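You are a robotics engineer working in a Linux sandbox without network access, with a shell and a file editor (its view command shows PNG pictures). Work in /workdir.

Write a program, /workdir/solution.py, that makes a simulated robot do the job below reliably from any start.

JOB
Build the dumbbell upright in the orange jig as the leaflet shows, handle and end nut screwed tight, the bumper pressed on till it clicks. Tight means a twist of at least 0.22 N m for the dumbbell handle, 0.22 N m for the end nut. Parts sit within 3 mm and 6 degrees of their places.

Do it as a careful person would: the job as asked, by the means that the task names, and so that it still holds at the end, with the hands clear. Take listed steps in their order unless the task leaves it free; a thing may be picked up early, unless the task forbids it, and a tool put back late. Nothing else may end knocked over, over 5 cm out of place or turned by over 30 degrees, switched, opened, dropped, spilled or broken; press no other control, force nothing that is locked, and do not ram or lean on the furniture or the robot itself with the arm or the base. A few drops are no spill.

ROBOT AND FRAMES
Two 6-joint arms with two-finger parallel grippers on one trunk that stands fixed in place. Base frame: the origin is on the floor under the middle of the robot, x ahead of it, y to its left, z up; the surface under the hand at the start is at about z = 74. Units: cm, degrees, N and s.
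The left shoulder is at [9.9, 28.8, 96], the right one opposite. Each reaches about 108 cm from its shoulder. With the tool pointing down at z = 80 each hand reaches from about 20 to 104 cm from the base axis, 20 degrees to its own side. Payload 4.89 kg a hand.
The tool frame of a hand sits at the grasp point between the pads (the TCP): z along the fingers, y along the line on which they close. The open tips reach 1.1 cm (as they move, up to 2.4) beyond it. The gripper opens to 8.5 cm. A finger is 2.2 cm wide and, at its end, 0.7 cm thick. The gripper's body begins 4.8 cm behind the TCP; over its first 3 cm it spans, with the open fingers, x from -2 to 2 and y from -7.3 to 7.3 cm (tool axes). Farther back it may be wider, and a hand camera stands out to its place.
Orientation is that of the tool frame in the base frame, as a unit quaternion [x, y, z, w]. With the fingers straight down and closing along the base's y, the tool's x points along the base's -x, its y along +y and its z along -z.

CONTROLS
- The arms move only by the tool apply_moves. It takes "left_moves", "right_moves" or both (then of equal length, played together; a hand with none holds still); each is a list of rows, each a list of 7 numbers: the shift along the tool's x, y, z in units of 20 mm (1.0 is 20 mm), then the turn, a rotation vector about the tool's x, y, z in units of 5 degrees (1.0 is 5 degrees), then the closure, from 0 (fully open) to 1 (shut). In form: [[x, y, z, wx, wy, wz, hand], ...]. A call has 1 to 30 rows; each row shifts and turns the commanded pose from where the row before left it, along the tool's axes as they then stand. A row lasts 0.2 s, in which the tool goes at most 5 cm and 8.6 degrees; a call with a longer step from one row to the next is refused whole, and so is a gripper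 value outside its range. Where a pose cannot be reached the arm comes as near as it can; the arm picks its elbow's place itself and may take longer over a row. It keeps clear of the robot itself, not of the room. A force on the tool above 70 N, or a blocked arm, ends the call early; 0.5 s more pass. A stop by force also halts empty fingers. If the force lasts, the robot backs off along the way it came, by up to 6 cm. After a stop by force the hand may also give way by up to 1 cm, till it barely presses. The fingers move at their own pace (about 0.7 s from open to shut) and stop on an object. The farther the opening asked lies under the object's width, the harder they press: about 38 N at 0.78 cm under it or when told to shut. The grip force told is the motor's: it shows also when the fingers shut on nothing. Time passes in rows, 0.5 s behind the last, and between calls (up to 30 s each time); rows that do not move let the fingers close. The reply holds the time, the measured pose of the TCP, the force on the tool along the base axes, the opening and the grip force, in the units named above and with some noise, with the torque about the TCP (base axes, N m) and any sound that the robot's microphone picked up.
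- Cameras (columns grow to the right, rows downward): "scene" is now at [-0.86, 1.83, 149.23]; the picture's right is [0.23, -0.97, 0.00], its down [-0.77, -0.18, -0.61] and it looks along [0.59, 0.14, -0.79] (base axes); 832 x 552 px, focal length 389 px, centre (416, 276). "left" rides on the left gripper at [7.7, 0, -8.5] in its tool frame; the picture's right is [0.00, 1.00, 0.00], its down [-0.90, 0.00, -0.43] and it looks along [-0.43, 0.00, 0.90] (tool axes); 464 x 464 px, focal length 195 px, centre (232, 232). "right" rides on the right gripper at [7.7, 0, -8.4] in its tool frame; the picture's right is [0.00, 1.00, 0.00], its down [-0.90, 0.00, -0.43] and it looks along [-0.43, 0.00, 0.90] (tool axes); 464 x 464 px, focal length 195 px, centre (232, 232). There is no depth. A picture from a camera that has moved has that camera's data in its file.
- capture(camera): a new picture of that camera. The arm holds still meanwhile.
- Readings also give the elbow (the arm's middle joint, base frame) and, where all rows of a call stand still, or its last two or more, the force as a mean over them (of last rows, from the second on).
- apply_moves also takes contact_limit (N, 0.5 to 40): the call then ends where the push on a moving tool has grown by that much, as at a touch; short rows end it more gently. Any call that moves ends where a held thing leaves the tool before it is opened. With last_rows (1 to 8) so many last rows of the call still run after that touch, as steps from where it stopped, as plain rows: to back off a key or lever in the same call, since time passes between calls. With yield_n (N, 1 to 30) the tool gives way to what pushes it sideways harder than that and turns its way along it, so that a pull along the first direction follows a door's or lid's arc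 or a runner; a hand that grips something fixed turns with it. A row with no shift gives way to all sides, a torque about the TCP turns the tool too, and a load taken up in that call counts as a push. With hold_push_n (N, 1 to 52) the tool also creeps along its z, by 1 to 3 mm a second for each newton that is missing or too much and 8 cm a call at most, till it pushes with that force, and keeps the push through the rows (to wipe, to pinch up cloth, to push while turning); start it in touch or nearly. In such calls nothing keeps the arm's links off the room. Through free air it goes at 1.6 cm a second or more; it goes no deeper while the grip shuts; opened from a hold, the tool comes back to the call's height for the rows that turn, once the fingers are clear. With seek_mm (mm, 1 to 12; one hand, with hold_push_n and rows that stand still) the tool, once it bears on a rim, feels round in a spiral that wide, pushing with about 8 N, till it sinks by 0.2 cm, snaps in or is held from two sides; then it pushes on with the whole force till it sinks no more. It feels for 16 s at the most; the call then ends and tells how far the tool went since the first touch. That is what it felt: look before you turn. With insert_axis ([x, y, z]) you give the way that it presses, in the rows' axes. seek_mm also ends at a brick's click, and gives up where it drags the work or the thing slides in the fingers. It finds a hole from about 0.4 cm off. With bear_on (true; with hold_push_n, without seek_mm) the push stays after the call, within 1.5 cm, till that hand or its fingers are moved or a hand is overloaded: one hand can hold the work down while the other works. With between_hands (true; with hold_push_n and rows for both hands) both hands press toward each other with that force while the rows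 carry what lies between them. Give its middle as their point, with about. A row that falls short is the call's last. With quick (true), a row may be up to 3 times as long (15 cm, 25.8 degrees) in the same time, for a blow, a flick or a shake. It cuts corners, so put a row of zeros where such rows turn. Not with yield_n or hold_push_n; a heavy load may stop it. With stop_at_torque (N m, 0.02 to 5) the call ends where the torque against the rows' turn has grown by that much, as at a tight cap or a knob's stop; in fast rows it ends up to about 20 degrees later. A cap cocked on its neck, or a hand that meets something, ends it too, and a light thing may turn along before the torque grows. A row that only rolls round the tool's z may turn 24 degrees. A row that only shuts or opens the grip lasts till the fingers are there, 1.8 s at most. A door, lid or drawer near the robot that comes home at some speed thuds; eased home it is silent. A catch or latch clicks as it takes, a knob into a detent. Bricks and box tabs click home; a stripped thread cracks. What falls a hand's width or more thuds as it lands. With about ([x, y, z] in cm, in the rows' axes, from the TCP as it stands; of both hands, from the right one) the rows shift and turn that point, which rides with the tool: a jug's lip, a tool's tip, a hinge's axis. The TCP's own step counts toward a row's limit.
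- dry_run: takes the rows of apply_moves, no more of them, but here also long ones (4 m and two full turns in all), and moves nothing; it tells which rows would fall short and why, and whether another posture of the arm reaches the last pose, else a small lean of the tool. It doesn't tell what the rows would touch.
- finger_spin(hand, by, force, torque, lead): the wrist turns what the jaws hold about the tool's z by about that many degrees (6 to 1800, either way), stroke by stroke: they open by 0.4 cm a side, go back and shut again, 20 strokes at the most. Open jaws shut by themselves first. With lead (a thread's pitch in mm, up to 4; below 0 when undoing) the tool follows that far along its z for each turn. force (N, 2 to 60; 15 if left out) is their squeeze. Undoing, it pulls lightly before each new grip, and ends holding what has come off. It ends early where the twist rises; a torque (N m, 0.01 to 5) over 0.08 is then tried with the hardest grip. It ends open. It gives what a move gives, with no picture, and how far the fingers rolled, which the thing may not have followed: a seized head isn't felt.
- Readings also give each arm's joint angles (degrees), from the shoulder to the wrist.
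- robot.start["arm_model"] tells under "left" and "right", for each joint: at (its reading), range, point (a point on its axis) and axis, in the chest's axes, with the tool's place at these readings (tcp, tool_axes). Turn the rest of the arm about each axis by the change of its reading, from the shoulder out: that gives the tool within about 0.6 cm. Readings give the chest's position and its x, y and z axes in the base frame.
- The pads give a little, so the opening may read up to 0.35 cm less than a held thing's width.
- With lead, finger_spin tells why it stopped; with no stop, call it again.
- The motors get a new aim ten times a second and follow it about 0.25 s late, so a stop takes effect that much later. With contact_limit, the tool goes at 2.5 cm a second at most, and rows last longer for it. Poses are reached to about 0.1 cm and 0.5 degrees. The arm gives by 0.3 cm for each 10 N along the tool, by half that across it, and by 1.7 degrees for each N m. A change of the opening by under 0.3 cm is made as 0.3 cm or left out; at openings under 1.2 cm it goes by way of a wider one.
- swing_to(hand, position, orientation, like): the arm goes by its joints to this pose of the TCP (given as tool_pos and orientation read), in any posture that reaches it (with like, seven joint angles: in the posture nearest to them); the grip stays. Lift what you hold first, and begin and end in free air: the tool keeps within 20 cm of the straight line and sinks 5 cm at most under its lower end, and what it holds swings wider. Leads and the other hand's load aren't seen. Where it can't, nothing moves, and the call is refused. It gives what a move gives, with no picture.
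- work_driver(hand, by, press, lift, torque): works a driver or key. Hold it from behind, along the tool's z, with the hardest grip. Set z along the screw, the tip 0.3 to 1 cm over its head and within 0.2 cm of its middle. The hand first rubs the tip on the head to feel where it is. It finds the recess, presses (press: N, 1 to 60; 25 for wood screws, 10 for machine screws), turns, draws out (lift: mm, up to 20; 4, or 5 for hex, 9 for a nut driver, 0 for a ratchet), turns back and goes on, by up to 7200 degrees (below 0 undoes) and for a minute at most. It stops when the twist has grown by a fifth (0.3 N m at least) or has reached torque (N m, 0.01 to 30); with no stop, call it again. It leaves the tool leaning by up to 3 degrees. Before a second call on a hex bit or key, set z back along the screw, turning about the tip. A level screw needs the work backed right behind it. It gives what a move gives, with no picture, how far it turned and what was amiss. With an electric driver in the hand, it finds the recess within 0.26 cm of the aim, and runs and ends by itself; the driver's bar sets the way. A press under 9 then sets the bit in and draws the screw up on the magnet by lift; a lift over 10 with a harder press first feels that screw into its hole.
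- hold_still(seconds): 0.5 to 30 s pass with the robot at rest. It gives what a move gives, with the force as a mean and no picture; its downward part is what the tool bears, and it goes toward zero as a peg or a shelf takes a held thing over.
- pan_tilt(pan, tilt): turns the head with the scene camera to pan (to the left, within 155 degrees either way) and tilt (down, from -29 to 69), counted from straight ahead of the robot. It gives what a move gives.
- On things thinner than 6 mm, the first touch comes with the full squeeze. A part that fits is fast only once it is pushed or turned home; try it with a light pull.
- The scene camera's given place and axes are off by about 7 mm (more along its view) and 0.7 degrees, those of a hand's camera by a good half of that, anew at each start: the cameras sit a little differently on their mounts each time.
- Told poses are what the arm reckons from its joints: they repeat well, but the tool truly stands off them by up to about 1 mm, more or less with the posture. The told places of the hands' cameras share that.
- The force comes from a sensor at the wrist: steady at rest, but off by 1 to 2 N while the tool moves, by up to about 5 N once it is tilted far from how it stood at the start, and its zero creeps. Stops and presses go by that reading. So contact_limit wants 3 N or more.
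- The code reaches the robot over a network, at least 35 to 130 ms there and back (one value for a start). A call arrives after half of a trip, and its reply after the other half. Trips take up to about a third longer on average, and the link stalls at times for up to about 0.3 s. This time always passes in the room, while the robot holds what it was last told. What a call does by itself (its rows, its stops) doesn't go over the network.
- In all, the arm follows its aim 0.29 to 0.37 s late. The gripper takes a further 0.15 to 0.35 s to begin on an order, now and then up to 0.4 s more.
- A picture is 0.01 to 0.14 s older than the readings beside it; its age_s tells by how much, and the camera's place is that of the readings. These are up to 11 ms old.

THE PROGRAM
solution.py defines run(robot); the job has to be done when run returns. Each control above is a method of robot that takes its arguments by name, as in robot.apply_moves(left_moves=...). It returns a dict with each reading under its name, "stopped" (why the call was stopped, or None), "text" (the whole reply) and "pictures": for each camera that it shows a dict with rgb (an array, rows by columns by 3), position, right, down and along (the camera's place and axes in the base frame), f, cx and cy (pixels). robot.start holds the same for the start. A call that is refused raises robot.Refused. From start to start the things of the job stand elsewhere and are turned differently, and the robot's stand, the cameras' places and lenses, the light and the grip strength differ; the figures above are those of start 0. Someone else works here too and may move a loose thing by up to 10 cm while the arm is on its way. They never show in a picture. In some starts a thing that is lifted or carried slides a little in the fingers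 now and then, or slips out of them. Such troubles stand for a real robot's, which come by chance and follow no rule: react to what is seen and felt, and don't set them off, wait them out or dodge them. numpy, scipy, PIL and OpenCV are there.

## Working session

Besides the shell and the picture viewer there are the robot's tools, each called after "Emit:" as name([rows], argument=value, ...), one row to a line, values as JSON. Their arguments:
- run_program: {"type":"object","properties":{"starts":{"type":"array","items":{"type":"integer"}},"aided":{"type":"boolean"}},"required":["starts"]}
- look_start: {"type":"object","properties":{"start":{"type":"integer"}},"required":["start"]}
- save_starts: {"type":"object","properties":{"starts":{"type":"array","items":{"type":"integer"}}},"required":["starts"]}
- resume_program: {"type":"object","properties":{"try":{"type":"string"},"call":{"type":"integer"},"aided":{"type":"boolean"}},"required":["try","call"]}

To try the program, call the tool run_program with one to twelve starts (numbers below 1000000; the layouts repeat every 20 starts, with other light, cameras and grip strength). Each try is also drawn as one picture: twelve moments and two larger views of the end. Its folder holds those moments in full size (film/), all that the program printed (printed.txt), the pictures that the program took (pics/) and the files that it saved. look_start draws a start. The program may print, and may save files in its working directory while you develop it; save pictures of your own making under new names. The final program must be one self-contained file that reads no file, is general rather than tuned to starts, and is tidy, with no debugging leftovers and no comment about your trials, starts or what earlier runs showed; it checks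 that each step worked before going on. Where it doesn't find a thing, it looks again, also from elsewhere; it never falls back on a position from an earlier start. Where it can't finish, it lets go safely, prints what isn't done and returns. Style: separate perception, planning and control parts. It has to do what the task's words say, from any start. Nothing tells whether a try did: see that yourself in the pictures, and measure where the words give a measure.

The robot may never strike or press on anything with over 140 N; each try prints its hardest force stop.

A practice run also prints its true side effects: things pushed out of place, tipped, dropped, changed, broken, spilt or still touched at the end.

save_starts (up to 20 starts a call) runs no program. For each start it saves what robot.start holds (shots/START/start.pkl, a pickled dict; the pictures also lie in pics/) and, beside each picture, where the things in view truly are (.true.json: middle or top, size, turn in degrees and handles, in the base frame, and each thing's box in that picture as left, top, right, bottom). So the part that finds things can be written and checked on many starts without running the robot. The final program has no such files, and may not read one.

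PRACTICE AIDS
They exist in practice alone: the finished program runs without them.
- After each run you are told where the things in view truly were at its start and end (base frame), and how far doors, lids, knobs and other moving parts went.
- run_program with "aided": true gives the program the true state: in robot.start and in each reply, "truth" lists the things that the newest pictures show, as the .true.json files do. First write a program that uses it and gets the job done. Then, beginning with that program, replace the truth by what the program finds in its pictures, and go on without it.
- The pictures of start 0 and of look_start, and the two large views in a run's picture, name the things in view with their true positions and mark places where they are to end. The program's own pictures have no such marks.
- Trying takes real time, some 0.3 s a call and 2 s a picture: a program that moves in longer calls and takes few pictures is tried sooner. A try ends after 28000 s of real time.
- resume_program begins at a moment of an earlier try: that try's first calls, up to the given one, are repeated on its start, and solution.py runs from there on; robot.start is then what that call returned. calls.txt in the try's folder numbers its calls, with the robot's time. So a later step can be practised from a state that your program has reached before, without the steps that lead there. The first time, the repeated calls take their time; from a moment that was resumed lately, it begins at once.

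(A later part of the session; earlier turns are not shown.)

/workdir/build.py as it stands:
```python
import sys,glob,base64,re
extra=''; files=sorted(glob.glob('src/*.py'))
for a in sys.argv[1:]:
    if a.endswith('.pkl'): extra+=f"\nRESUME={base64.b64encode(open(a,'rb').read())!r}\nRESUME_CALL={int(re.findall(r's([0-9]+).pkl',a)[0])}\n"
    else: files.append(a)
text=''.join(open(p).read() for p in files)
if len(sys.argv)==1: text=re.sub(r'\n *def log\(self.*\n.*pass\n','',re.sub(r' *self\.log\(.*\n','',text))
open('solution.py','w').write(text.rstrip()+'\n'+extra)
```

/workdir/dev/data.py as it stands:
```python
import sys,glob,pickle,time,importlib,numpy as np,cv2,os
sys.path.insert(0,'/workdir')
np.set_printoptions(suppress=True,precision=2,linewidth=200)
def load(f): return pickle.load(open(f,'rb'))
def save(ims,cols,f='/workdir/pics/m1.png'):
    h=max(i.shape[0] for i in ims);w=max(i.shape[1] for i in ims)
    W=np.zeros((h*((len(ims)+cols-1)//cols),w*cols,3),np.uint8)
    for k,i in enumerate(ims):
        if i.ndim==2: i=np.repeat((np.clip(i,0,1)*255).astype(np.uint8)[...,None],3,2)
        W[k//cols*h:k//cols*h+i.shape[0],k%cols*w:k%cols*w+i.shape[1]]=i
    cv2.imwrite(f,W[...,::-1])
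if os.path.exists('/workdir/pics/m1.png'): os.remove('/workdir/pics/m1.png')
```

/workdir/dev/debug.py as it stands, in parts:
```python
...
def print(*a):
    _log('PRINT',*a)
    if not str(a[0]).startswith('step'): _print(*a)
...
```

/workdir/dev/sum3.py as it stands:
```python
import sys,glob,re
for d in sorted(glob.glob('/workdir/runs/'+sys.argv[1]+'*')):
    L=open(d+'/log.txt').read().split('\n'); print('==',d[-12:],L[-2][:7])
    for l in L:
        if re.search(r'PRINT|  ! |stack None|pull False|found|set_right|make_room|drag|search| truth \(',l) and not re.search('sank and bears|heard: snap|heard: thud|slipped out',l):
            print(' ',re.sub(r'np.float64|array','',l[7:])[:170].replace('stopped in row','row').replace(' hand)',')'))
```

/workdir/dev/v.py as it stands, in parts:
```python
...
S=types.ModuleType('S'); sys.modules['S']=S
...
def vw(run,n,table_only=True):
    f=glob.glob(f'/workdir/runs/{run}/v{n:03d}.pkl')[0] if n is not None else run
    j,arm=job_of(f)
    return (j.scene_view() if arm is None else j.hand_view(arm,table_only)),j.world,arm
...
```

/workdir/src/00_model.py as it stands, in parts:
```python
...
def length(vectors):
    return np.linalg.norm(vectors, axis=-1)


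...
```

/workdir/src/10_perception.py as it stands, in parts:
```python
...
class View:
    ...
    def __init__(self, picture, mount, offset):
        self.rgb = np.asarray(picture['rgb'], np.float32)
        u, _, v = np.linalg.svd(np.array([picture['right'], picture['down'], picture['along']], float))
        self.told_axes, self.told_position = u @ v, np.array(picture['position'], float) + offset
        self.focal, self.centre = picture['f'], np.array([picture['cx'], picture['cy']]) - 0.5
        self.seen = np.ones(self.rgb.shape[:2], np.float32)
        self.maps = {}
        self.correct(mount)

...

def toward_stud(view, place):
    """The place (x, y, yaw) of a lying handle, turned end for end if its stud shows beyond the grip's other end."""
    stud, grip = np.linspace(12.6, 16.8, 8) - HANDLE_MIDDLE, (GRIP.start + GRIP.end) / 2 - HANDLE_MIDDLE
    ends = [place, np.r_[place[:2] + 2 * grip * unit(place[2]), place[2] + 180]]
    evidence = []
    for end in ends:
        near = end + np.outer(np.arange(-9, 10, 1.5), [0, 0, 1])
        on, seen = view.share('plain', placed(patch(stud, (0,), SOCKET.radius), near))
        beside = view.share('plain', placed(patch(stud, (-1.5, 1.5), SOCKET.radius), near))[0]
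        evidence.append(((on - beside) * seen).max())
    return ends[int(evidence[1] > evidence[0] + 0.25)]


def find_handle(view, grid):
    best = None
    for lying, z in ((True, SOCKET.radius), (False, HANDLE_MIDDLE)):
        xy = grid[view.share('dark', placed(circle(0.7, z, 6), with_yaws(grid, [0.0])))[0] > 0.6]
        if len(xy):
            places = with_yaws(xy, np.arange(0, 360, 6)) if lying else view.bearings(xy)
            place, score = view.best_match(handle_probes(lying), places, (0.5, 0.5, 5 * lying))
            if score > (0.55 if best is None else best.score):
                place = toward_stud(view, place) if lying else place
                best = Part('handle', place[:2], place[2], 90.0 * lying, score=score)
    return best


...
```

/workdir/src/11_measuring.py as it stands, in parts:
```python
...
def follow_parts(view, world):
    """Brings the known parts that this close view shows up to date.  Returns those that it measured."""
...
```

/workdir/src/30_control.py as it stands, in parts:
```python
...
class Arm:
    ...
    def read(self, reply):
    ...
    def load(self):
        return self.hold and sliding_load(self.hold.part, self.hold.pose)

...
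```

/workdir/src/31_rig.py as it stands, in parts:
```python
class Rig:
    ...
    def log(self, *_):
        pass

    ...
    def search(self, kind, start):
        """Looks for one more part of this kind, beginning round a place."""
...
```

```bash
cd /workdir && cat > dev/t2.py <<'E'
from v import *
import json,re
src=open('/workdir/src/10_perception.py').read()
ns=S.__dict__
fn=src[src.index('def toward_stud'):src.index('def find_handle')].replace('    return ends','    EV.append(evidence)\n    return ends'); ns['EV']=EV=[]; exec(fn,ns)
for d in sorted(glob.glob('/workdir/runs/02[2489]*')):
    out=[]; L=open(d+'/log.txt').read().split('\n')
    views=[int(L[i+1].split()[-1]) for i,l in enumerate(L) if re.search(r' take ',l) and 'view' in L[i+1]]
    for n in views:
        o=load(f'{d}/v{n:03d}.pkl')
        h=[p for p in o['world']['parts'] if p['kind']=='handle' and p.get('tilt')==90 and length(p['at']-o['P']['position'][:2])<24]
        if not h or o['P']['rgb'].shape[1]>600: continue
        v,w,a=vw(f'{d}/v{n:03d}.pkl',None); EV.clear(); follow_parts(v,w)
        if EV: out.append('%d:%.2f/%.2f%s'%(n,*EV[0],' FLIP' if EV[0][1]>EV[0][0]+.1 else ''))
    print(d[-11:],*out)
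E
dev/py dev/t2.py
```

```text
022_start40 32:0.92/0.06
022_start41 18:0.96/0.00 22:0.22/0.00 27:0.88/0.00 28:0.96/0.01
022_start42 30:0.96/0.02 31:0.95/0.03
022_start44 28:0.92/0.01
022_start46 18:0.96/0.00 24:0.96/0.00 28:0.96/0.01
022_start47 25:0.00/0.00 29:0.91/0.06
022_start48 28:0.87/0.02
022_start49 27:0.87/0.08
024_start50 40:0.96/0.00
024_start51 31:0.96/0.00
024_start52 30:0.96/0.00 31:0.94/0.00
024_start53 45:0.96/0.02 46:0.96/0.04
024_start54 32:0.94/0.02
024_start55 29:0.96/0.02
024_start56 20:0.96/0.00 22:0.96/0.00 32:0.96/0.11 33:0.96/0.10
024_start57 22:0.22/0.00 29:0.96/0.00 30:0.93/0.02
024_start58 24:0.96/0.00 27:0.96/0.00 30:0.96/0.00 37:0.38/0.00 40:0.95/0.00
024_start59 24:0.96/0.00 29:0.95/0.05
024_start63 22:0.10/0.00 29:0.96/0.01
024_start65 22:0.00/0.12 FLIP 30:0.96/0.00 31:0.96/0.00
028_start20 52:0.96/0.03
028_start21 20:0.95/0.00 24:0.22/0.00 29:0.89/0.05 35:0.96/0.00
028_start22 62:0.96/0.13 68:0.96/0.06 69:0.96/0.01
028_start23 22:0.12/0.00 29:0.95/0.00 35:0.96/0.02 41:0.96/0.03
028_start26 39:0.96/0.02 55:0.95/0.02 61:0.96/0.01 62:0.96/0.00 68:0.95/0.01
028_start27 27:0.10/0.04 38:0.93/0.01
028_start28 26:0.10/0.00 30:0.75/0.01 36:0.83/0.00
028_start29 26:0.43/0.00 40:0.88/0.00
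029_start20 58:0.96/0.00 64:0.96/0.03
029_start22 36:0.95/0.05 37:0.96/0.01
029_start23 22:0.15/0.00 32:0.94/0.00
029_start27 44:0.10/0.00 74:0.95/0.01 80:0.94/0.04
029_start33 36:0.61/0.00 42:0.96/0.06 49:0.94/0.08
029_start34 41:0.96/0.00 47:0.96/0.01 53:0.96/0.01 59:0.96/-0.00 71:0.96/0.05
029_start36 20:0.19/0.00 22:0.25/0.00 33:0.22/0.75 FLIP
029_start37 28:0.00/0.00 36:0.96/0.06 37:0.95/0.09
```

```bash
cd /workdir && grep -n -B9 -A6 "met something" runs/029_start22/log.txt | cut -c1-220; grep -n -B3 -A16 "DROP handle" runs/029_start37/log.txt | cut -c1-200
```

```text
191- 610.2 c314   took [66.4  10.28] 1.00 [ 66.34  10.29  76.28 -16.38   0.  ] 1.16 5.03
192- 619.5 c318 touch yellow (0, 0) -0.03 3.20 [ 0.1 -0.1  0.7] [ 0.   -0.05  0.02]
193- 621.1 c319 advance 8
194- 621.1 c319 fasten 8
195- 622.4 c320 advance 9
196- 629.0 c323   view 60
197- 629.0 c323 stack [-0.01 -0.02]
198- 629.0 c323 take green [47.83 -2.09] right [47.83 -2.09 76.3  30.25  0.  ] 6.40 3.15
199- 632.7 c326   view 61
200: 637.4 c328 PRINT step 10: the fingers met something above the green part
201- 640.3 c330 survey
202- 643.7 c332   view 62
203- 643.7 c332   parts nut[39.3 11.3] bum[ 70.  -27.9] gre[46.2  3.3]?
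204- 643.7 c332 advance 9
205- 643.7 c332 examine green [46.18  3.3 ]
206- 649.6 c334   view 63
111- 311.1 c174 stack [ 0.13 -0.01]
112- 311.1 c174 take handle [ 71.43 -35.33] right [ 71.43 -35.33  88.4   64.07   0.  ] 5.40 13.90
113- 315.1 c176   view 39
114: 324.4 c181 PRINT DROP handle [ 71.48 -35.44  93.16] from jig 34.49
115- 325.6 c182   took [ 71.57 -35.45] 0.71 [ 71.53 -35.5   88.41  63.97   0.  ] 13.98 1.15
116- 334.6 c187 touch handle (0, 0) 5.31 1.18 [-0.8 -0.6 -2.6] [ 0.15 -0.13  0.  ]
117- 334.6 c187 PRINT step 6: the handle part has slid far in the fingers
118- 337.3 c189 PRINT step 6: the handle part is fast on the stack
119- 338.5 c190 survey
120- 344.2 c192   view 40
121- 344.2 c192   parts gre[ 65.2 -23.5] yel[55.2  0.5] blu[85.7 -8.3] red[ 63.8 -15.5] bum[74.5  6.9] nut[ 83.9 -17.8]
122- 344.2 c192 advance 5
123- 344.2 c192 fasten 5
124- 361.8 c198 stroke 150.17 False 0.35 94.62 [-3.3  0.5  3.3] 0.05 3.89
125- 366.9 c199 stroke 149.66 False 0.28 94.53 [-2.3  1.1  3.1] 0.05 3.89
126- 380.9 c205 stroke 150.30 False 0.21 94.43 [-3.3 -1.4  3.6] 0.02 3.89
127- 386.0 c206 stroke 149.50 False 0.13 94.37 [-1.1  1.2  3.2] 0.00 3.89
128- 405.8 c214 stroke 150.06 False 0.06 94.28 [-3.  -1.2  5.1] 0.04 3.89
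129- 410.9 c215 stroke 150.34 False 0.00 94.22 [-2.3  0.   2.7] 0.08 3.89
130- 425.2 c221 stroke 150.06 False 0.00 94.15 [-4.  -1.   5.7] 0.02 3.89
```

```bash
cd /workdir && sed -i 's/^SEED=1;/SEED=2;/' dev/exp_slip.py && python build.py dev/debug.py dev/exp_slip.py && python -c "import solution" && echo ok
```

```text
ok
```

Emit:
run_program(starts=[36,21,24,25,30,31,32,35,38,39], aided=true)

```text
start 36: the program ran to its end; ended at 748 s after 374 calls; force stops 0; side effects: none; picture: runs/030_start36/film.png
truly, at the start (base frame, cm): studded head middle [75.2, 18.7, 77.8], turned -167.0 degrees; green weight disc middle [79.8, -3.5, 74.5], turned 163.0 degrees; yellow weight disc middle [65.2, 46.5, 74.5], turned 20.0 degrees; blue weight disc middle [52.4, -14.9, 74.6], turned -24.0 degrees; red weight disc middle [58.1, 27.7, 74.7], turned 152.0 degrees; red weight disc middle [69.3, 36.5, 74.7], turned 174.0 degrees; blue weight disc middle [49.6, 6.2, 74.6], turned -179.0 degrees; yellow weight disc middle [44.3, 50.5, 74.5], turned 124.0 degrees; green weight disc middle [53.6, -4.2, 74.5], turned -36.0 degrees; dumbbell handle middle [73.0, 7.0, 75.9], turned -11.0 degrees; end nut middle [77.4, -19.6, 75.2], turned -24.0 degrees; end bumper middle [68.6, 28.4, 74.6], turned -119.0 degrees; leaflet middle [89.7, 33.2, 87.3], turned -89.0 degrees
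truly, at the end (base frame, cm): green weight disc middle [62.9, 13.8, 76.9], turned 169.0 degrees; yellow weight disc middle [62.7, 13.8, 95.8], turned -12.0 degrees; blue weight disc middle [62.9, 13.8, 79.1], turned -1.0 degrees; red weight disc middle [62.8, 13.8, 93.4], turned 148.0 degrees; red weight disc middle [62.9, 13.8, 80.4], turned 150.0 degrees; blue weight disc middle [62.8, 13.9, 94.7], turned -168.0 degrees; yellow weight disc middle [62.9, 13.8, 77.9], turned 74.0 degrees; green weight disc middle [62.8, 13.9, 96.9], turned -87.0 degrees; dumbbell handle middle [62.8, 13.8, 89.8], turned -98.0 degrees; end nut middle [62.8, 13.8, 98.6], turned 73.0 degrees; end bumper middle [62.8, 13.8, 99.8], turned -132.0 degrees
the dumbbell is built

start 21: the program ran to its end; ended at 800 s after 381 calls; force stops 0; side effects: none; picture: runs/030_start21/film.png
truly, at the start (base frame, cm): studded head middle [64.9, 22.5, 77.8], turned 130.0 degrees; green weight disc middle [55.2, 13.1, 74.5], turned 78.0 degrees; yellow weight disc middle [53.7, 25.8, 74.5], turned 62.0 degrees; blue weight disc middle [50.7, -24.0, 74.6], turned 30.0 degrees; red weight disc middle [55.3, 45.1, 74.7], turned 105.0 degrees; red weight disc middle [43.5, 21.9, 74.7], turned -2.0 degrees; blue weight disc middle [48.9, -4.2, 74.6], turned -178.0 degrees; yellow weight disc middle [64.7, 33.0, 74.5], turned 66.0 degrees; green weight disc middle [67.2, -24.5, 74.5], turned 3.0 degrees; dumbbell handle middle [70.6, 15.0, 75.9], turned -119.0 degrees; end nut middle [53.7, 5.3, 75.2], turned -66.0 degrees; end bumper middle [63.8, -1.6, 74.6], turned 116.0 degrees; leaflet middle [90.9, 34.9, 87.3], turned -90.0 degrees
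truly, at the end (base frame, cm): green weight disc middle [62.8, 13.9, 76.9], turned 75.0 degrees; yellow weight disc middle [62.8, 13.8, 95.8], turned 50.0 degrees; blue weight disc middle [62.9, 13.8, 79.1], turned 53.0 degrees; red weight disc middle [62.8, 13.8, 80.4], turned 66.0 degrees; red weight disc middle [62.9, 13.9, 93.4], turned -7.0 degrees; blue weight disc middle [62.8, 13.8, 94.7], turned -159.0 degrees; yellow weight disc middle [62.8, 13.8, 77.9], turned 42.0 degrees; green weight disc middle [62.8, 13.8, 96.9], turned -27.0 degrees; dumbbell handle middle [62.8, 13.8, 89.8], turned -106.0 degrees; end nut middle [62.8, 13.8, 98.6], turned 12.0 degrees; end bumper middle [62.8, 13.8, 99.8], turned 68.0 degrees
the dumbbell is built

start 24: the program ran to its end; ended at 567 s after 287 calls; force stops 0; side effects: none; picture: runs/030_start24/film.png
truly, at the start (base frame, cm): studded head middle [69.5, 17.8, 77.8], turned -83.0 degrees; green weight disc middle [67.5, -1.5, 74.5], turned -65.0 degrees; yellow weight disc middle [68.2, 28.3, 74.5], turned 85.0 degrees; blue weight disc middle [54.6, -26.4, 74.6], turned 6.0 degrees; red weight disc middle [53.8, 53.0, 74.7], turned -28.0 degrees; red weight disc middle [44.1, 29.9, 74.7], turned 1.0 degrees; blue weight disc middle [44.7, 7.7, 74.6], turned 170.0 degrees; yellow weight disc middle [54.6, 40.9, 74.5], turned -9.0 degrees; green weight disc middle [53.0, 2.5, 74.5], turned -177.0 degrees; dumbbell handle middle [44.7, -10.3, 75.9], turned -128.0 degrees; end nut middle [51.5, 17.5, 75.2], turned -64.0 degrees; end bumper middle [64.8, -17.4, 74.6], turned 144.0 degrees; leaflet middle [85.9, 25.3, 87.3], turned -92.0 degrees
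truly, at the end (base frame, cm): studded head middle [69.5, 17.8, 77.8], turned -83.0 degrees; green weight disc middle [67.5, -1.5, 74.5], turned -65.0 degrees; yellow weight disc middle [68.2, 28.3, 74.5], turned 85.0 degrees; blue weight disc middle [54.6, -26.4, 74.6], turned 6.0 degrees; red weight disc middle [53.8, 53.0, 74.7], turned -28.0 degrees; red weight disc middle [44.1, 29.9, 74.7], turned 1.0 degrees; blue weight disc middle [44.7, 7.7, 74.6], turned 170.0 degrees; yellow weight disc middle [54.6, 40.9, 74.5], turned -9.0 degrees; green weight disc middle [53.0, 2.5, 74.5], turned -177.0 degrees; dumbbell handle middle [44.7, -10.3, 75.9], turned -128.0 degrees; end nut middle [51.5, 17.5, 75.2], turned -64.0 degrees; end bumper middle [64.8, -17.4, 74.6], turned 144.0 degrees
stopped: step 1 could not be done
not done: head, green, yellow, blue, red, handle, red, blue, yellow, green, nut, bumper

start 25: the program ran to its end; ended at 851 s after 441 calls; force stops 0; side effects: none; picture: runs/030_start25/film.png
truly, at the start (base frame, cm): studded head middle [50.4, 49.6, 77.8], turned 96.0 degrees; green weight disc middle [36.5, 10.9, 74.5], turned -1.0 degrees; yellow weight disc middle [46.0, 28.4, 74.5], turned -113.0 degrees; blue weight disc middle [35.2, -20.1, 74.6], turned -31.0 degrees; red weight disc middle [68.5, 50.3, 74.7], turned 45.0 degrees; red weight disc middle [65.9, 24.1, 74.7], turned 83.0 degrees; blue weight disc middle [50.0, 16.2, 74.6], turned -88.0 degrees; yellow weight disc middle [56.3, 37.9, 74.5], turned -92.0 degrees; green weight disc middle [54.0, -11.5, 74.5], turned -77.0 degrees; dumbbell handle middle [71.5, -4.7, 75.9], turned -32.0 degrees; end nut middle [69.1, 15.8, 75.2],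 turned -36.0 degrees; end bumper middle [73.2, 8.2, 74.6], turned -81.0 degrees; leaflet middle [85.3, 35.2, 87.3], turned -93.0 degrees
truly, at the end (base frame, cm): green weight disc middle [57.9, 13.8, 96.9], turned 10.0 degrees; yellow weight disc middle [57.9, 13.8, 95.8], turned -129.0 degrees; blue weight disc middle [57.9, 13.8, 79.1], turned -14.0 degrees; red weight disc middle [57.9, 13.9, 80.4], turned 5.0 degrees; red weight disc middle [57.8, 13.8, 93.4], turned 71.0 degrees; blue weight disc middle [57.8, 13.8, 94.7], turned -149.0 degrees; yellow weight disc middle [57.9, 13.8, 77.9], turned -118.0 degrees; green weight disc middle [57.9, 13.8, 76.9], turned -63.0 degrees; dumbbell handle middle [57.8, 13.8, 89.8], turned -88.0 degrees; end nut middle [57.8, 13.8, 98.6], turned 16.0 degrees; end bumper middle [57.8, 13.8, 99.8], turned -71.0 degrees
the dumbbell is built

start 30: the program ran to its end; ended at 1046 s after 537 calls; force stops 0; side effects: none; picture: runs/030_start30/film.png
truly, at the start (base frame, cm): studded head middle [42.1, 14.2, 77.8], turned -132.0 degrees; green weight disc middle [45.6, -26.1, 74.5], turned -82.0 degrees; yellow weight disc middle [67.8, 44.8, 74.5], turned 40.0 degrees; blue weight disc middle [68.1, -15.8, 74.6], turned 107.0 degrees; red weight disc middle [42.9, 36.0, 74.7], turned 168.0 degrees; red weight disc middle [58.2, 43.2, 74.7], turned 65.0 degrees; blue weight disc middle [58.6, 1.1, 74.6], turned -147.0 degrees; yellow weight disc middle [73.4, 20.0, 74.5], turned -93.0 degrees; green weight disc middle [43.6, -6.8, 74.5], turned 159.0 degrees; dumbbell handle middle [86.3, -2.5, 75.9], turned -59.0 degrees; end nut middle [48.9, 0.8, 75.2], turned 85.0 degrees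; end bumper middle [52.1, 9.1, 74.6], turned 144.0 degrees; leaflet middle [91.3, 34.5, 87.3], turned -91.0 degrees
truly, at the end (base frame, cm): green weight disc middle [62.9, 13.8, 76.9], turned -48.0 degrees; yellow weight disc middle [62.8, 13.8, 95.8], turned 8.0 degrees; blue weight disc middle [62.8, 13.7, 79.1], turned 125.0 degrees; red weight disc middle [62.8, 13.7, 93.4], turned -41.0 degrees; red weight disc middle [62.8, 13.7, 80.4], turned 33.0 degrees; blue weight disc middle [62.8, 13.8, 94.7], turned 158.0 degrees; yellow weight disc middle [62.8, 13.8, 77.9], turned -101.0 degrees; green weight disc middle [62.8, 13.8, 96.9], turned 103.0 degrees; dumbbell handle middle [62.8, 13.8, 89.8], turned -97.0 degrees; end nut middle [62.8, 13.8, 98.6], turned 130.0 degrees; end bumper middle [62.8, 13.8, 99.8], turned 153.0 degrees
the dumbbell is built

start 31: the program ran to its end; ended at 1004 s after 514 calls; force stops 0; side effects: none; picture: runs/030_start31/film.png
truly, at the start (base frame, cm): studded head middle [55.8, 27.7, 77.8], turned 77.0 degrees; green weight disc middle [70.7, 0.5, 74.5], turned -175.0 degrees; yellow weight disc middle [33.5, 13.9, 74.5], turned 83.0 degrees; blue weight disc middle [45.8, -3.2, 74.6], turned -47.0 degrees; red weight disc middle [67.7, 11.8, 74.7], turned 127.0 degrees; red weight disc middle [62.4, 40.5, 74.7], turned 106.0 degrees; blue weight disc middle [41.8, -18.9, 74.6], turned -153.0 degrees; yellow weight disc middle [49.0, 40.6, 74.5], turned 86.0 degrees; green weight disc middle [60.2, -13.5, 74.5], turned -105.0 degrees; dumbbell handle middle [68.2, -27.8, 75.9], turned 81.0 degrees; end nut middle [76.8, -7.1, 75.2], turned 9.0 degrees; end bumper middle [45.9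, 16.0, 74.6], turned 178.0 degrees; leaflet middle [85.1, 30.8, 87.3], turned -87.0 degrees; balm tin middle [53.8, -67.0, 75.1], turned -82.0 degrees
truly, at the end (base frame, cm): green weight disc middle [57.8, 8.8, 96.9], turned -111.0 degrees; yellow weight disc middle [57.8, 8.8, 95.8], turned 82.0 degrees; blue weight disc middle [57.7, 8.8, 94.7], turned -30.0 degrees; red weight disc middle [57.9, 8.8, 80.4], turned 119.0 degrees; red weight disc middle [57.8, 8.8, 93.4], turned 73.0 degrees; blue weight disc middle [57.9, 8.8, 79.1], turned -127.0 degrees; yellow weight disc middle [57.9, 8.9, 77.9], turned 47.0 degrees; green weight disc middle [57.8, 8.9, 76.9], turned -92.0 degrees; dumbbell handle middle [57.8, 8.8, 89.8], turned -80.0 degrees; end nut middle [57.8, 8.8, 98.6], turned 78.0 degrees; end bumper middle [57.8, 8.8, 99.8], turned 170.0 degrees
the dumbbell is built

start 32: the program ran to its end; ended at 881 s after 439 calls; force stops 0; side effects: none; picture: runs/030_start32/film.png
truly, at the start (base frame, cm): studded head middle [52.4, 25.7, 77.8], turned -105.0 degrees; green weight disc middle [56.4, -2.1, 74.5], turned -140.0 degrees; yellow weight disc middle [55.6, 36.4, 74.5], turned 76.0 degrees; blue weight disc middle [46.4, -6.4, 74.6], turned -6.0 degrees; red weight disc middle [39.1, 43.5, 74.7], turned 117.0 degrees; red weight disc middle [68.0, 49.4, 74.7], turned 155.0 degrees; blue weight disc middle [66.5, 4.2, 74.6], turned 80.0 degrees; yellow weight disc middle [65.0, 31.3, 74.5], turned 124.0 degrees; green weight disc middle [43.3, 23.6, 74.5], turned -118.0 degrees; dumbbell handle middle [60.4, -23.0, 75.9], turned -100.0 degrees; end nut middle [73.1, -6.0, 75.2], turned 142.0 degrees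; end bumper middle [34.5, 22.6, 74.6], turned 145.0 degrees; leaflet middle [87.2, 38.8, 87.3], turned -89.0 degrees
truly, at the end (base frame, cm): green weight disc middle [57.8, 18.8, 76.9], turned -124.0 degrees; yellow weight disc middle [57.9, 18.8, 77.9], turned 53.0 degrees; blue weight disc middle [57.8, 18.8, 79.1], turned 20.0 degrees; red weight disc middle [57.9, 18.8, 93.4], turned 75.0 degrees; red weight disc middle [57.8, 18.8, 80.4], turned 122.0 degrees; blue weight disc middle [57.8, 18.7, 94.7], turned 28.0 degrees; yellow weight disc middle [57.8, 18.8, 95.8], turned 111.0 degrees; green weight disc middle [57.8, 18.8, 96.9], turned -127.0 degrees; dumbbell handle middle [57.8, 18.8, 89.8], turned -150.0 degrees; end nut middle [57.8, 18.8, 98.6], turned -163.0 degrees; end bumper middle [57.8, 18.8, 99.8], turned 145.0 degrees
the dumbbell is built

start 35: the program ran to its end; ended at 888 s after 459 calls; force stops 0; side effects: none; picture: runs/030_start35/film.png
truly, at the start (base frame, cm): studded head middle [67.2, 18.9, 77.8], turned 95.0 degrees; green weight disc middle [72.7, 6.3, 74.5], turned -126.0 degrees; yellow weight disc middle [65.9, 59.4, 74.5], turned 46.0 degrees; blue weight disc middle [62.7, 4.9, 74.6], turned -49.0 degrees; red weight disc middle [50.1, 36.8, 74.7], turned -26.0 degrees; red weight disc middle [62.0, 34.8, 74.7], turned 155.0 degrees; blue weight disc middle [64.6, -15.5, 74.6], turned 137.0 degrees; yellow weight disc middle [44.2, 60.5, 74.5], turned -128.0 degrees; green weight disc middle [75.3, -14.1, 74.5], turned 49.0 degrees; dumbbell handle middle [48.9, -3.7, 75.9], turned 33.0 degrees; end nut middle [51.9, 10.0, 75.2], turned -166.0 degrees; end bumper middle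 [48.6, 22.0, 74.6], turned 27.0 degrees; leaflet middle [83.3, 36.3, 87.3], turned -89.0 degrees
truly, at the end (base frame, cm): green weight disc middle [57.8, 18.8, 96.9], turned 139.0 degrees; yellow weight disc middle [57.8, 18.8, 95.8], turned 5.0 degrees; blue weight disc middle [57.8, 18.9, 94.7], turned -101.0 degrees; red weight disc middle [57.7, 18.8, 80.4], turned -50.0 degrees; red weight disc middle [57.8, 18.9, 93.4], turned 136.0 degrees; blue weight disc middle [57.8, 18.8, 79.1], turned 162.0 degrees; yellow weight disc middle [57.8, 18.8, 77.9], turned 175.0 degrees; green weight disc middle [57.7, 18.8, 76.9], turned 74.0 degrees; dumbbell handle middle [57.8, 18.8, 89.8], turned -179.0 degrees; end nut middle [57.8, 18.8, 98.6], turned -95.0 degrees; end bumper middle [57.8, 18.8, 99.8], turned 26.0 degrees
the dumbbell is built

start 38: the program ran to its end; ended at 822 s after 414 calls; force stops 0; side effects: none; picture: runs/030_start38/film.png
truly, at the start (base frame, cm): studded head middle [57.7, 6.1, 77.8], turned 116.0 degrees; green weight disc middle [54.9, -6.0, 74.5], turned -124.0 degrees; yellow weight disc middle [55.1, 18.4, 74.5], turned -25.0 degrees; blue weight disc middle [80.4, -19.1, 74.6], turned 113.0 degrees; red weight disc middle [77.8, 2.8, 74.7], turned 138.0 degrees; red weight disc middle [75.3, 23.2, 74.7], turned -158.0 degrees; blue weight disc middle [74.5, -10.7, 74.6], turned 97.0 degrees; yellow weight disc middle [63.8, 32.3, 74.5], turned -128.0 degrees; green weight disc middle [63.4, -20.1, 74.5], turned -148.0 degrees; dumbbell handle middle [66.7, -30.0, 75.9], turned 108.0 degrees; end nut middle [77.0, -34.1, 75.2], turned 106.0 degrees; end bumper middle [46.9, -33.7, 74.6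], turned 128.0 degrees; leaflet middle [96.7, 11.7, 87.3], turned -88.0 degrees
truly, at the end (base frame, cm): green weight disc middle [67.8, -1.2, 76.9], turned -128.0 degrees; yellow weight disc middle [67.9, -1.2, 95.8], turned -38.0 degrees; blue weight disc middle [67.8, -1.1, 79.1], turned 122.0 degrees; red weight disc middle [67.7, -1.1, 93.4], turned 129.0 degrees; red weight disc middle [67.8, -1.1, 80.4], turned 178.0 degrees; blue weight disc middle [67.8, -1.1, 94.7], turned 94.0 degrees; yellow weight disc middle [67.9, -1.1, 77.9], turned -159.0 degrees; green weight disc middle [67.8, -1.2, 96.9], turned -133.0 degrees; dumbbell handle middle [67.8, -1.2, 89.8], turned -100.0 degrees; end nut middle [67.8, -1.2, 98.6], turned -179.0 degrees; end bumper middle [67.8, -1.2, 99.8], turned 156.0 degrees
the dumbbell is built

start 39: the program ran to its end; ended at 952 s after 453 calls; force stops 0; side effects: none; picture: runs/030_start39/film.png
truly, at the start (base frame, cm): studded head middle [57.7, -11.7, 77.8], turned 163.0 degrees; green weight disc middle [83.5, -2.0, 74.5], turned 129.0 degrees; yellow weight disc middle [69.9, 36.2, 74.5], turned -145.0 degrees; blue weight disc middle [43.7, 6.0, 74.6], turned -13.0 degrees; red weight disc middle [53.0, 41.0, 74.7], turned -119.0 degrees; red weight disc middle [62.8, 45.5, 74.7], turned -108.0 degrees; blue weight disc middle [65.3, -2.0, 74.6], turned -108.0 degrees; yellow weight disc middle [40.5, 32.7, 74.5], turned -76.0 degrees; green weight disc middle [57.8, -30.3, 74.5], turned -95.0 degrees; dumbbell handle middle [66.7, 21.7, 75.9], turned 117.0 degrees; end nut middle [48.2, 27.1, 75.2], turned 97.0 degrees; end bumper middle [41.4, 19.0, 74.6], turned -169.0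 degrees; leaflet middle [86.6, 33.1, 87.3], turned -90.0 degrees
truly, at the end (base frame, cm): green weight disc middle [57.8, 8.9, 96.9], turned 142.0 degrees; yellow weight disc middle [57.8, 8.8, 77.9], turned -176.0 degrees; blue weight disc middle [57.8, 8.8, 79.1], turned -10.0 degrees; red weight disc middle [57.8, 8.8, 93.4], turned -157.0 degrees; red weight disc middle [57.7, 8.9, 80.4], turned -148.0 degrees; blue weight disc middle [57.8, 8.8, 94.7], turned -91.0 degrees; yellow weight disc middle [57.8, 8.9, 95.8], turned -105.0 degrees; green weight disc middle [57.7, 8.8, 76.9], turned -55.0 degrees; dumbbell handle middle [57.8, 8.8, 89.8], turned -160.0 degrees; end nut middle [57.8, 8.8, 98.6], turned 135.0 degrees; end bumper middle [57.8, 8.8, 99.8], turned 176.0 degrees
the dumbbell is built
```

```bash
cd /workdir && head -70 runs/030_start24/log.txt | cut -c1-330
```

```text
   0.0 c0 find_work_place
   5.7 c5   view 1
   5.7 c5   parts gre[53.7  2.4] gre[68.3 -1.4] yel[54.5 40.7] yel[68.4 28.4] blu[45.2  7.6] blu[ 55.8 -26.6] red[44.3 29.8] red[53.6 52.9] han[47.5 -8.7]90 nut[70.4 18. ] bum[ 65.5 -17.6]
   5.7 c5 calibrate
  11.2 c7   view 2
  12.8 c9   view 3
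  14.9 c11   view 4
  17.1 c13   view 5
  19.6 c15   view 6
  21.7 c17   view 7
  24.5 c19   view 8
  27.0 c21   view 9
  28.6 c23   view 10
  37.0 c26   view 11
  38.7 c28   view 12
  40.9 c30   view 13
  43.1 c32   view 14
  45.6 c34   view 15
  47.6 c36   view 16
  50.5 c38   view 17
  53.1 c40   view 18
  54.8 c42   view 19
  54.8 c42   cal [57.87 13.83] 89.87 [(array([ 0.11, -0.56, -0.19, -0.14, -0.22,  0.07]), array([ 0.  ,  0.  , -0.11])), (array([-0.09,  0.19,  0.  , -0.11,  0.02,  0.18]), array([ 0.07,  0.02, -0.09]))]
  54.8 c42 advance 0
  54.8 c42 search head [57.87 13.83]
  54.8 c42 survey
  60.7 c44   view 20
  60.7 c44   parts gre[53.7  2.5] gre[68.2 -1.3] yel[54.5 40.8] yel[68.4 28.5] blu[45.1  7.6] blu[ 55.8 -26.6] red[44.2 29.8] red[53.5 53. ] han[47.4 -8.7]90 nut[70.3 18.1] bum[ 65.5 -17.5] hea[52.1 17.5]
  60.7 c44 advance 0
  60.7 c44 take head [52.06 17.52] left [ 52.06  17.52  79.05 -33.1    0.  ] 5.40 2.07
  64.1 c46   view 21
  71.5 c50 PRINT step 1: the fingers did not close on the head part
  74.3 c52 survey
  77.2 c54   view 22
  77.2 c54   parts gre[53.7  2.5] gre[68.2 -1.3] yel[54.5 40.8] yel[68.3 28.3] blu[44.7  7.8] blu[ 55.8 -26.6] red[44.2 30. ] red[53.5 53. ] han[47.4 -8.7]90 nut[70.3 18.1] bum[ 65.5 -17.5] hea[51.6 17.6]?
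  77.2 c54 advance 0
  77.2 c54 examine head [51.56 17.58]
  82.6 c56   view 23
  86.2 c58   view 24
  89.9 c60   view 25
  93.5 c62   view 26
  93.5 c62 found ('head', array([51.49, 17.54]), 56, 0, 0.0, np.float64(13.9))
  93.5 c62   truth ('end nut', [51.5, 17.5, 75.2], 0)
  93.5 c62 advance 0
  93.5 c62 take head [51.49 17.54] left [ 51.49  17.54  79.05 -23.23   0.  ] 5.40 2.16
 101.7 c64   view 27
 109.2 c68 PRINT step 1: the fingers did not close on the head part
 112.0 c70 survey
 114.9 c72   view 28
 114.9 c72   parts gre[53.1  2.6] gre[68.2 -1.3] yel[54.5 40.8] yel[68.3 28.3] blu[44.7  7.8] blu[ 55.8 -26.6] red[44.2 30. ] red[53.5 53. ] han[47.4 -8.7]90 nut[70.3 18.1] bum[ 65.5 -17.5] hea[51.6 17.6]?
 114.9 c72 advance 0
 114.9 c72 examine head [51.6 17.6]
 120.3 c74   view 29
 123.9 c76   view 30
 127.6 c78   view 31
 131.2 c80   view 32
 131.2 c80 found ('head', array([51.54, 17.51]), -64, 0, 0.0, np.float64(14.0))
 131.2 c80   truth ('end nut', [51.5, 17.5, 75.2], 0)
 131.2 c80 advance 0
 131.2 c80 take head [51.54 17.51] left [ 51.54  17.51  79.05 -23.24   0.  ] 5.40 2.12
 139.1 c82   view 33
 146.9 c86 PRINT step 1: the fingers did not close on the head part
 149.7 c88 survey
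 152.6 c90   view 34
 152.6 c90   parts gre[53.1  2.5] gre[68.2 -1.3] yel[54.5 40.8] yel[68.3 28.3] blu[44.7  7.8] blu[ 55.8 -26.6] red[44.2 30. ] red[53.5 53. ] han[47.4 -8.7]90 nut[70.3 18.1] bum[ 65.5 -17.5] hea[51.6 17.6]?
 152.6 c90 advance 0
 152.6 c90 examine head [51.55 17.57]
 157.9 c92   view 35
 161.6 c94   view 36
 165.2 c96   view 37
```

```bash
cd /workdir && python dev/sum3.py 030 | grep -v "truth\|set_right" | cut -c1-150 | awk '/start24/{s=1;print;next} /^==/{s=0} !s'
```

```text
== /030_start21  799.5 
  c107   ! left row 3 (left): the held thing left the tool [] [55.39 45.11 80.87] 4.76
  c119 found ('red', ([55.38, 45.11]), 104, 0, 0.0, (41.9))
  c353 PRINT DROP bumper [ 62.84  13.65 103.99] from jig 0.11
  c365 found ('bumper', ([62.84, 13.72]), -152, 0, (25.07), (16.9))
  c381 PRINT the dumbbell is built
== /030_start24  566.5 
== /030_start25  851.3 
  c91 PRINT DROP yellow [57.68 13.96 86.19] from jig 0.15
  c103 found ('yellow', ([57.9 , 13.87]), 64, 0, (3.27), (22.2))
  c115 PRINT DROP blue [55.2  14.61 86.06] from jig 2.71
  c127 found
  c136 found ('blue', ([47.97, 17.3 ]), -180, 0, 0.0, (30.5))
  c319 PRINT DROP nut [ 57.77  13.76 102.55] from jig 0.11
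  c331 found ('nut', ([57.82, 13.87]), 60, 0, (24.42), (21.0))
  c338 PRINT step 11: the nut part is fast on the stack
  c441 PRINT the dumbbell is built
== /030_start30 1045.9 
  c52 PRINT DROP head [62.77 13.8  86.34] from jig 0.01
  c64 found ('head', ([62.41, 13.19]), -125, 14, (0.75), (22.0))
  c85 found ('head', ([43.62, 11.35]), 97, 0, 0.0, (22.0))
  c96 PRINT DROP head [62.75 13.81 86.33] from jig 0.03
  c108 found ('head', ([63.36, 14.86]), 62, 24, (0.68), (20.8))
  c129 found ('head', ([53.95, 31.51]), 161, 0, 0.0, (20.7))
  c139 PRINT DROP head [62.81 13.79 86.42] from jig 0.04
  c151 found ('head', ([62.77, 13.7 ]), 151, 0, (0.57), (19.2))
  c170 found ('head', ([43.57,  8.8 ]), -101, 0, 0.0, (20.7))
  c247 PRINT DROP red [62.78 13.78 84.33] from jig 0.01
  c269   ! left row 7 (left): the held thing left the tool [] [63.18 13.66 82.1 ] 1.16
  c281 found
  c290 found ('red', ([74.32, 11.72]), 32, 0, 0.0, (38.8))
  c537 PRINT the dumbbell is built
== /030_start31 1003.7 
  c51 PRINT DROP head [55.85 27.71 86.45] from jig 18.97
  c63 found ('head', ([64.36, 28.47]), 5, 104, 0.0, (15.9))
  c68   ! left row 3 (left): the held thing left the tool [] [64.34 28.46 81.56] 0.00
  c80 found ('head', ([64.89, 28.96]), 3, 104, 0.0, (16.5))
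  c97 found ('head', ([51.5 , 26.62]), 57, 104, 0.0, (18.9))
  c115 found ('head', ([48.91, 26.76]), -122, 0, 0.0, (22.9))
  c193   ! right row 7 (right): the held thing left the tool [] [ 65.47 -22.11  86.13] 0.00
  c204 found ('handle', ([ 66.98, -23.96]), 76, 90, 0.0, (34.0))
  c230 PRINT DROP handle [ 57.89   8.79 101.92] from jig 0.11
  c242 found ('handle', ([57.82,  8.81]), -26, 0, (7.57), (34.4))
  c249 PRINT step 6: the handle part is fast on the stack
  c331 PRINT DROP yellow [39.02 11.78 80.97] from jig 19.00
  c344 found ('yellow', ([38.96, 11.76]), -67, 0, 0.0, (35.4))
  c372 PRINT DROP green [58.49 -4.36 90.21] from jig 13.22
  c386 found ('green', ([59.24, -5.4 ]), -98, 0, 0.0, (30.1))
  c514 PRINT the dumbbell is built
== /030_start32  881.2 
  c53 PRINT DROP head [57.77 18.8  86.34] from jig 0.05
  c65 found ('head', ([57.8 , 18.69]), 31, 0, (0.53), (19.9))
  c84 found ('head', ([41.15,  8.51]), -168, 0, 0.0, (20.5))
  c294 PRINT DROP yellow [ 57.91  18.7  102.42] from jig 0.13
  c306 found ('yellow', ([57.84, 18.73]), 87, 0, (21.16), (28.8))
  c339 PRINT DROP nut [ 57.84  18.72 102.71] from jig 0.06
  c351 found ('nut', ([57.81, 18.78]), -21, 0, (24.37), (24.2))
  c357 PRINT step 11: the nut part is fast on the stack
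  c439 PRINT the dumbbell is built
== /030_start35  888.5 
  c152 PRINT DROP handle [ 52.88  17.06 102.01] from jig 5.12
  c164 found
  c173 found ('handle', ([42.56, 14.38]), -165, 90, 0.0, (28.7))
  c240 PRINT DROP red [61.91 34.85 79.32] from jig 16.61
  c254 found ('red', ([61.91, 34.83]), 172, 0, 0.0, (40.2))
  c268 PRINT DROP red [ 57.73  18.75 102.21] from jig 0.05
  c280 found ('red', ([57.63, 18.92]), -78, 0, (18.58), (29.7))
  c328 PRINT DROP green [59.71  7.35 90.35] from jig 11.61
  c341 found ('green', ([60.79,  6.56]), 165, 0, 0.0, (29.1))
  c459 PRINT the dumbbell is built
== /030_start36  747.8 
  c195 PRINT DROP red [56.91 23.19 83.89] from jig 11.08
  c207 found ('red', ([56.8 , 23.06]), -81, 0, 0.0, (38.0))
  c374 PRINT the dumbbell is built
== /030_start38  821.6 
  c57 PRINT step 2: there is no room to grip the green part
  c100 PRINT DROP blue [67.87 -1.14 85.99] from jig 0.08
  c112 found ('blue', ([67.9 , -1.08]), 53, 0, (4.29), (27.9))
  c124 PRINT DROP red [77.86  2.8  85.95] from jig 10.82
  c136 found ('red', ([80.15,  2.85]), -150, 0, 0.0, (40.8))
  c272 PRINT DROP green [ 67.98  -1.1  102.52] from jig 0.20
  c284 found ('green', ([67.85, -1.19]), -7, 0, (22.28), (25.7))
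  c297 PRINT DROP nut [ 69.45 -14.34  87.38] from jig 13.24
  c310 found ('nut', ([ 70.12, -12.41]), -143, 0, 0.0, (21.7))
  c414 PRINT the dumbbell is built
== /030_start39  952.4 
  c65 PRINT DROP green [57.75  8.83 86.25] from jig 0.04
  c77 found ('green', ([57.78,  8.7 ]), -176, 0, (2.22), (18.8))
  c129 PRINT DROP handle [67.32 20.58 84.52] from jig 15.15
  c141 found ('handle', ([68.19, 19.3 ]), 114, 90, 0.0, (32.1))
  c165 PRINT DROP handle [ 55.4    2.33 102.06] from jig 6.91
  c177 found
  c186 found ('handle', ([43.6,  0.4]), -170, 90, 0.0, (32.5))
  c211 PRINT DROP handle [ 48.66   5.66 101.91] from jig 9.65
  c223 found ('handle', ([46.99, -1.53]), -103, 90, 0.0, (30.5))
  c453 PRINT the dumbbell is built
```

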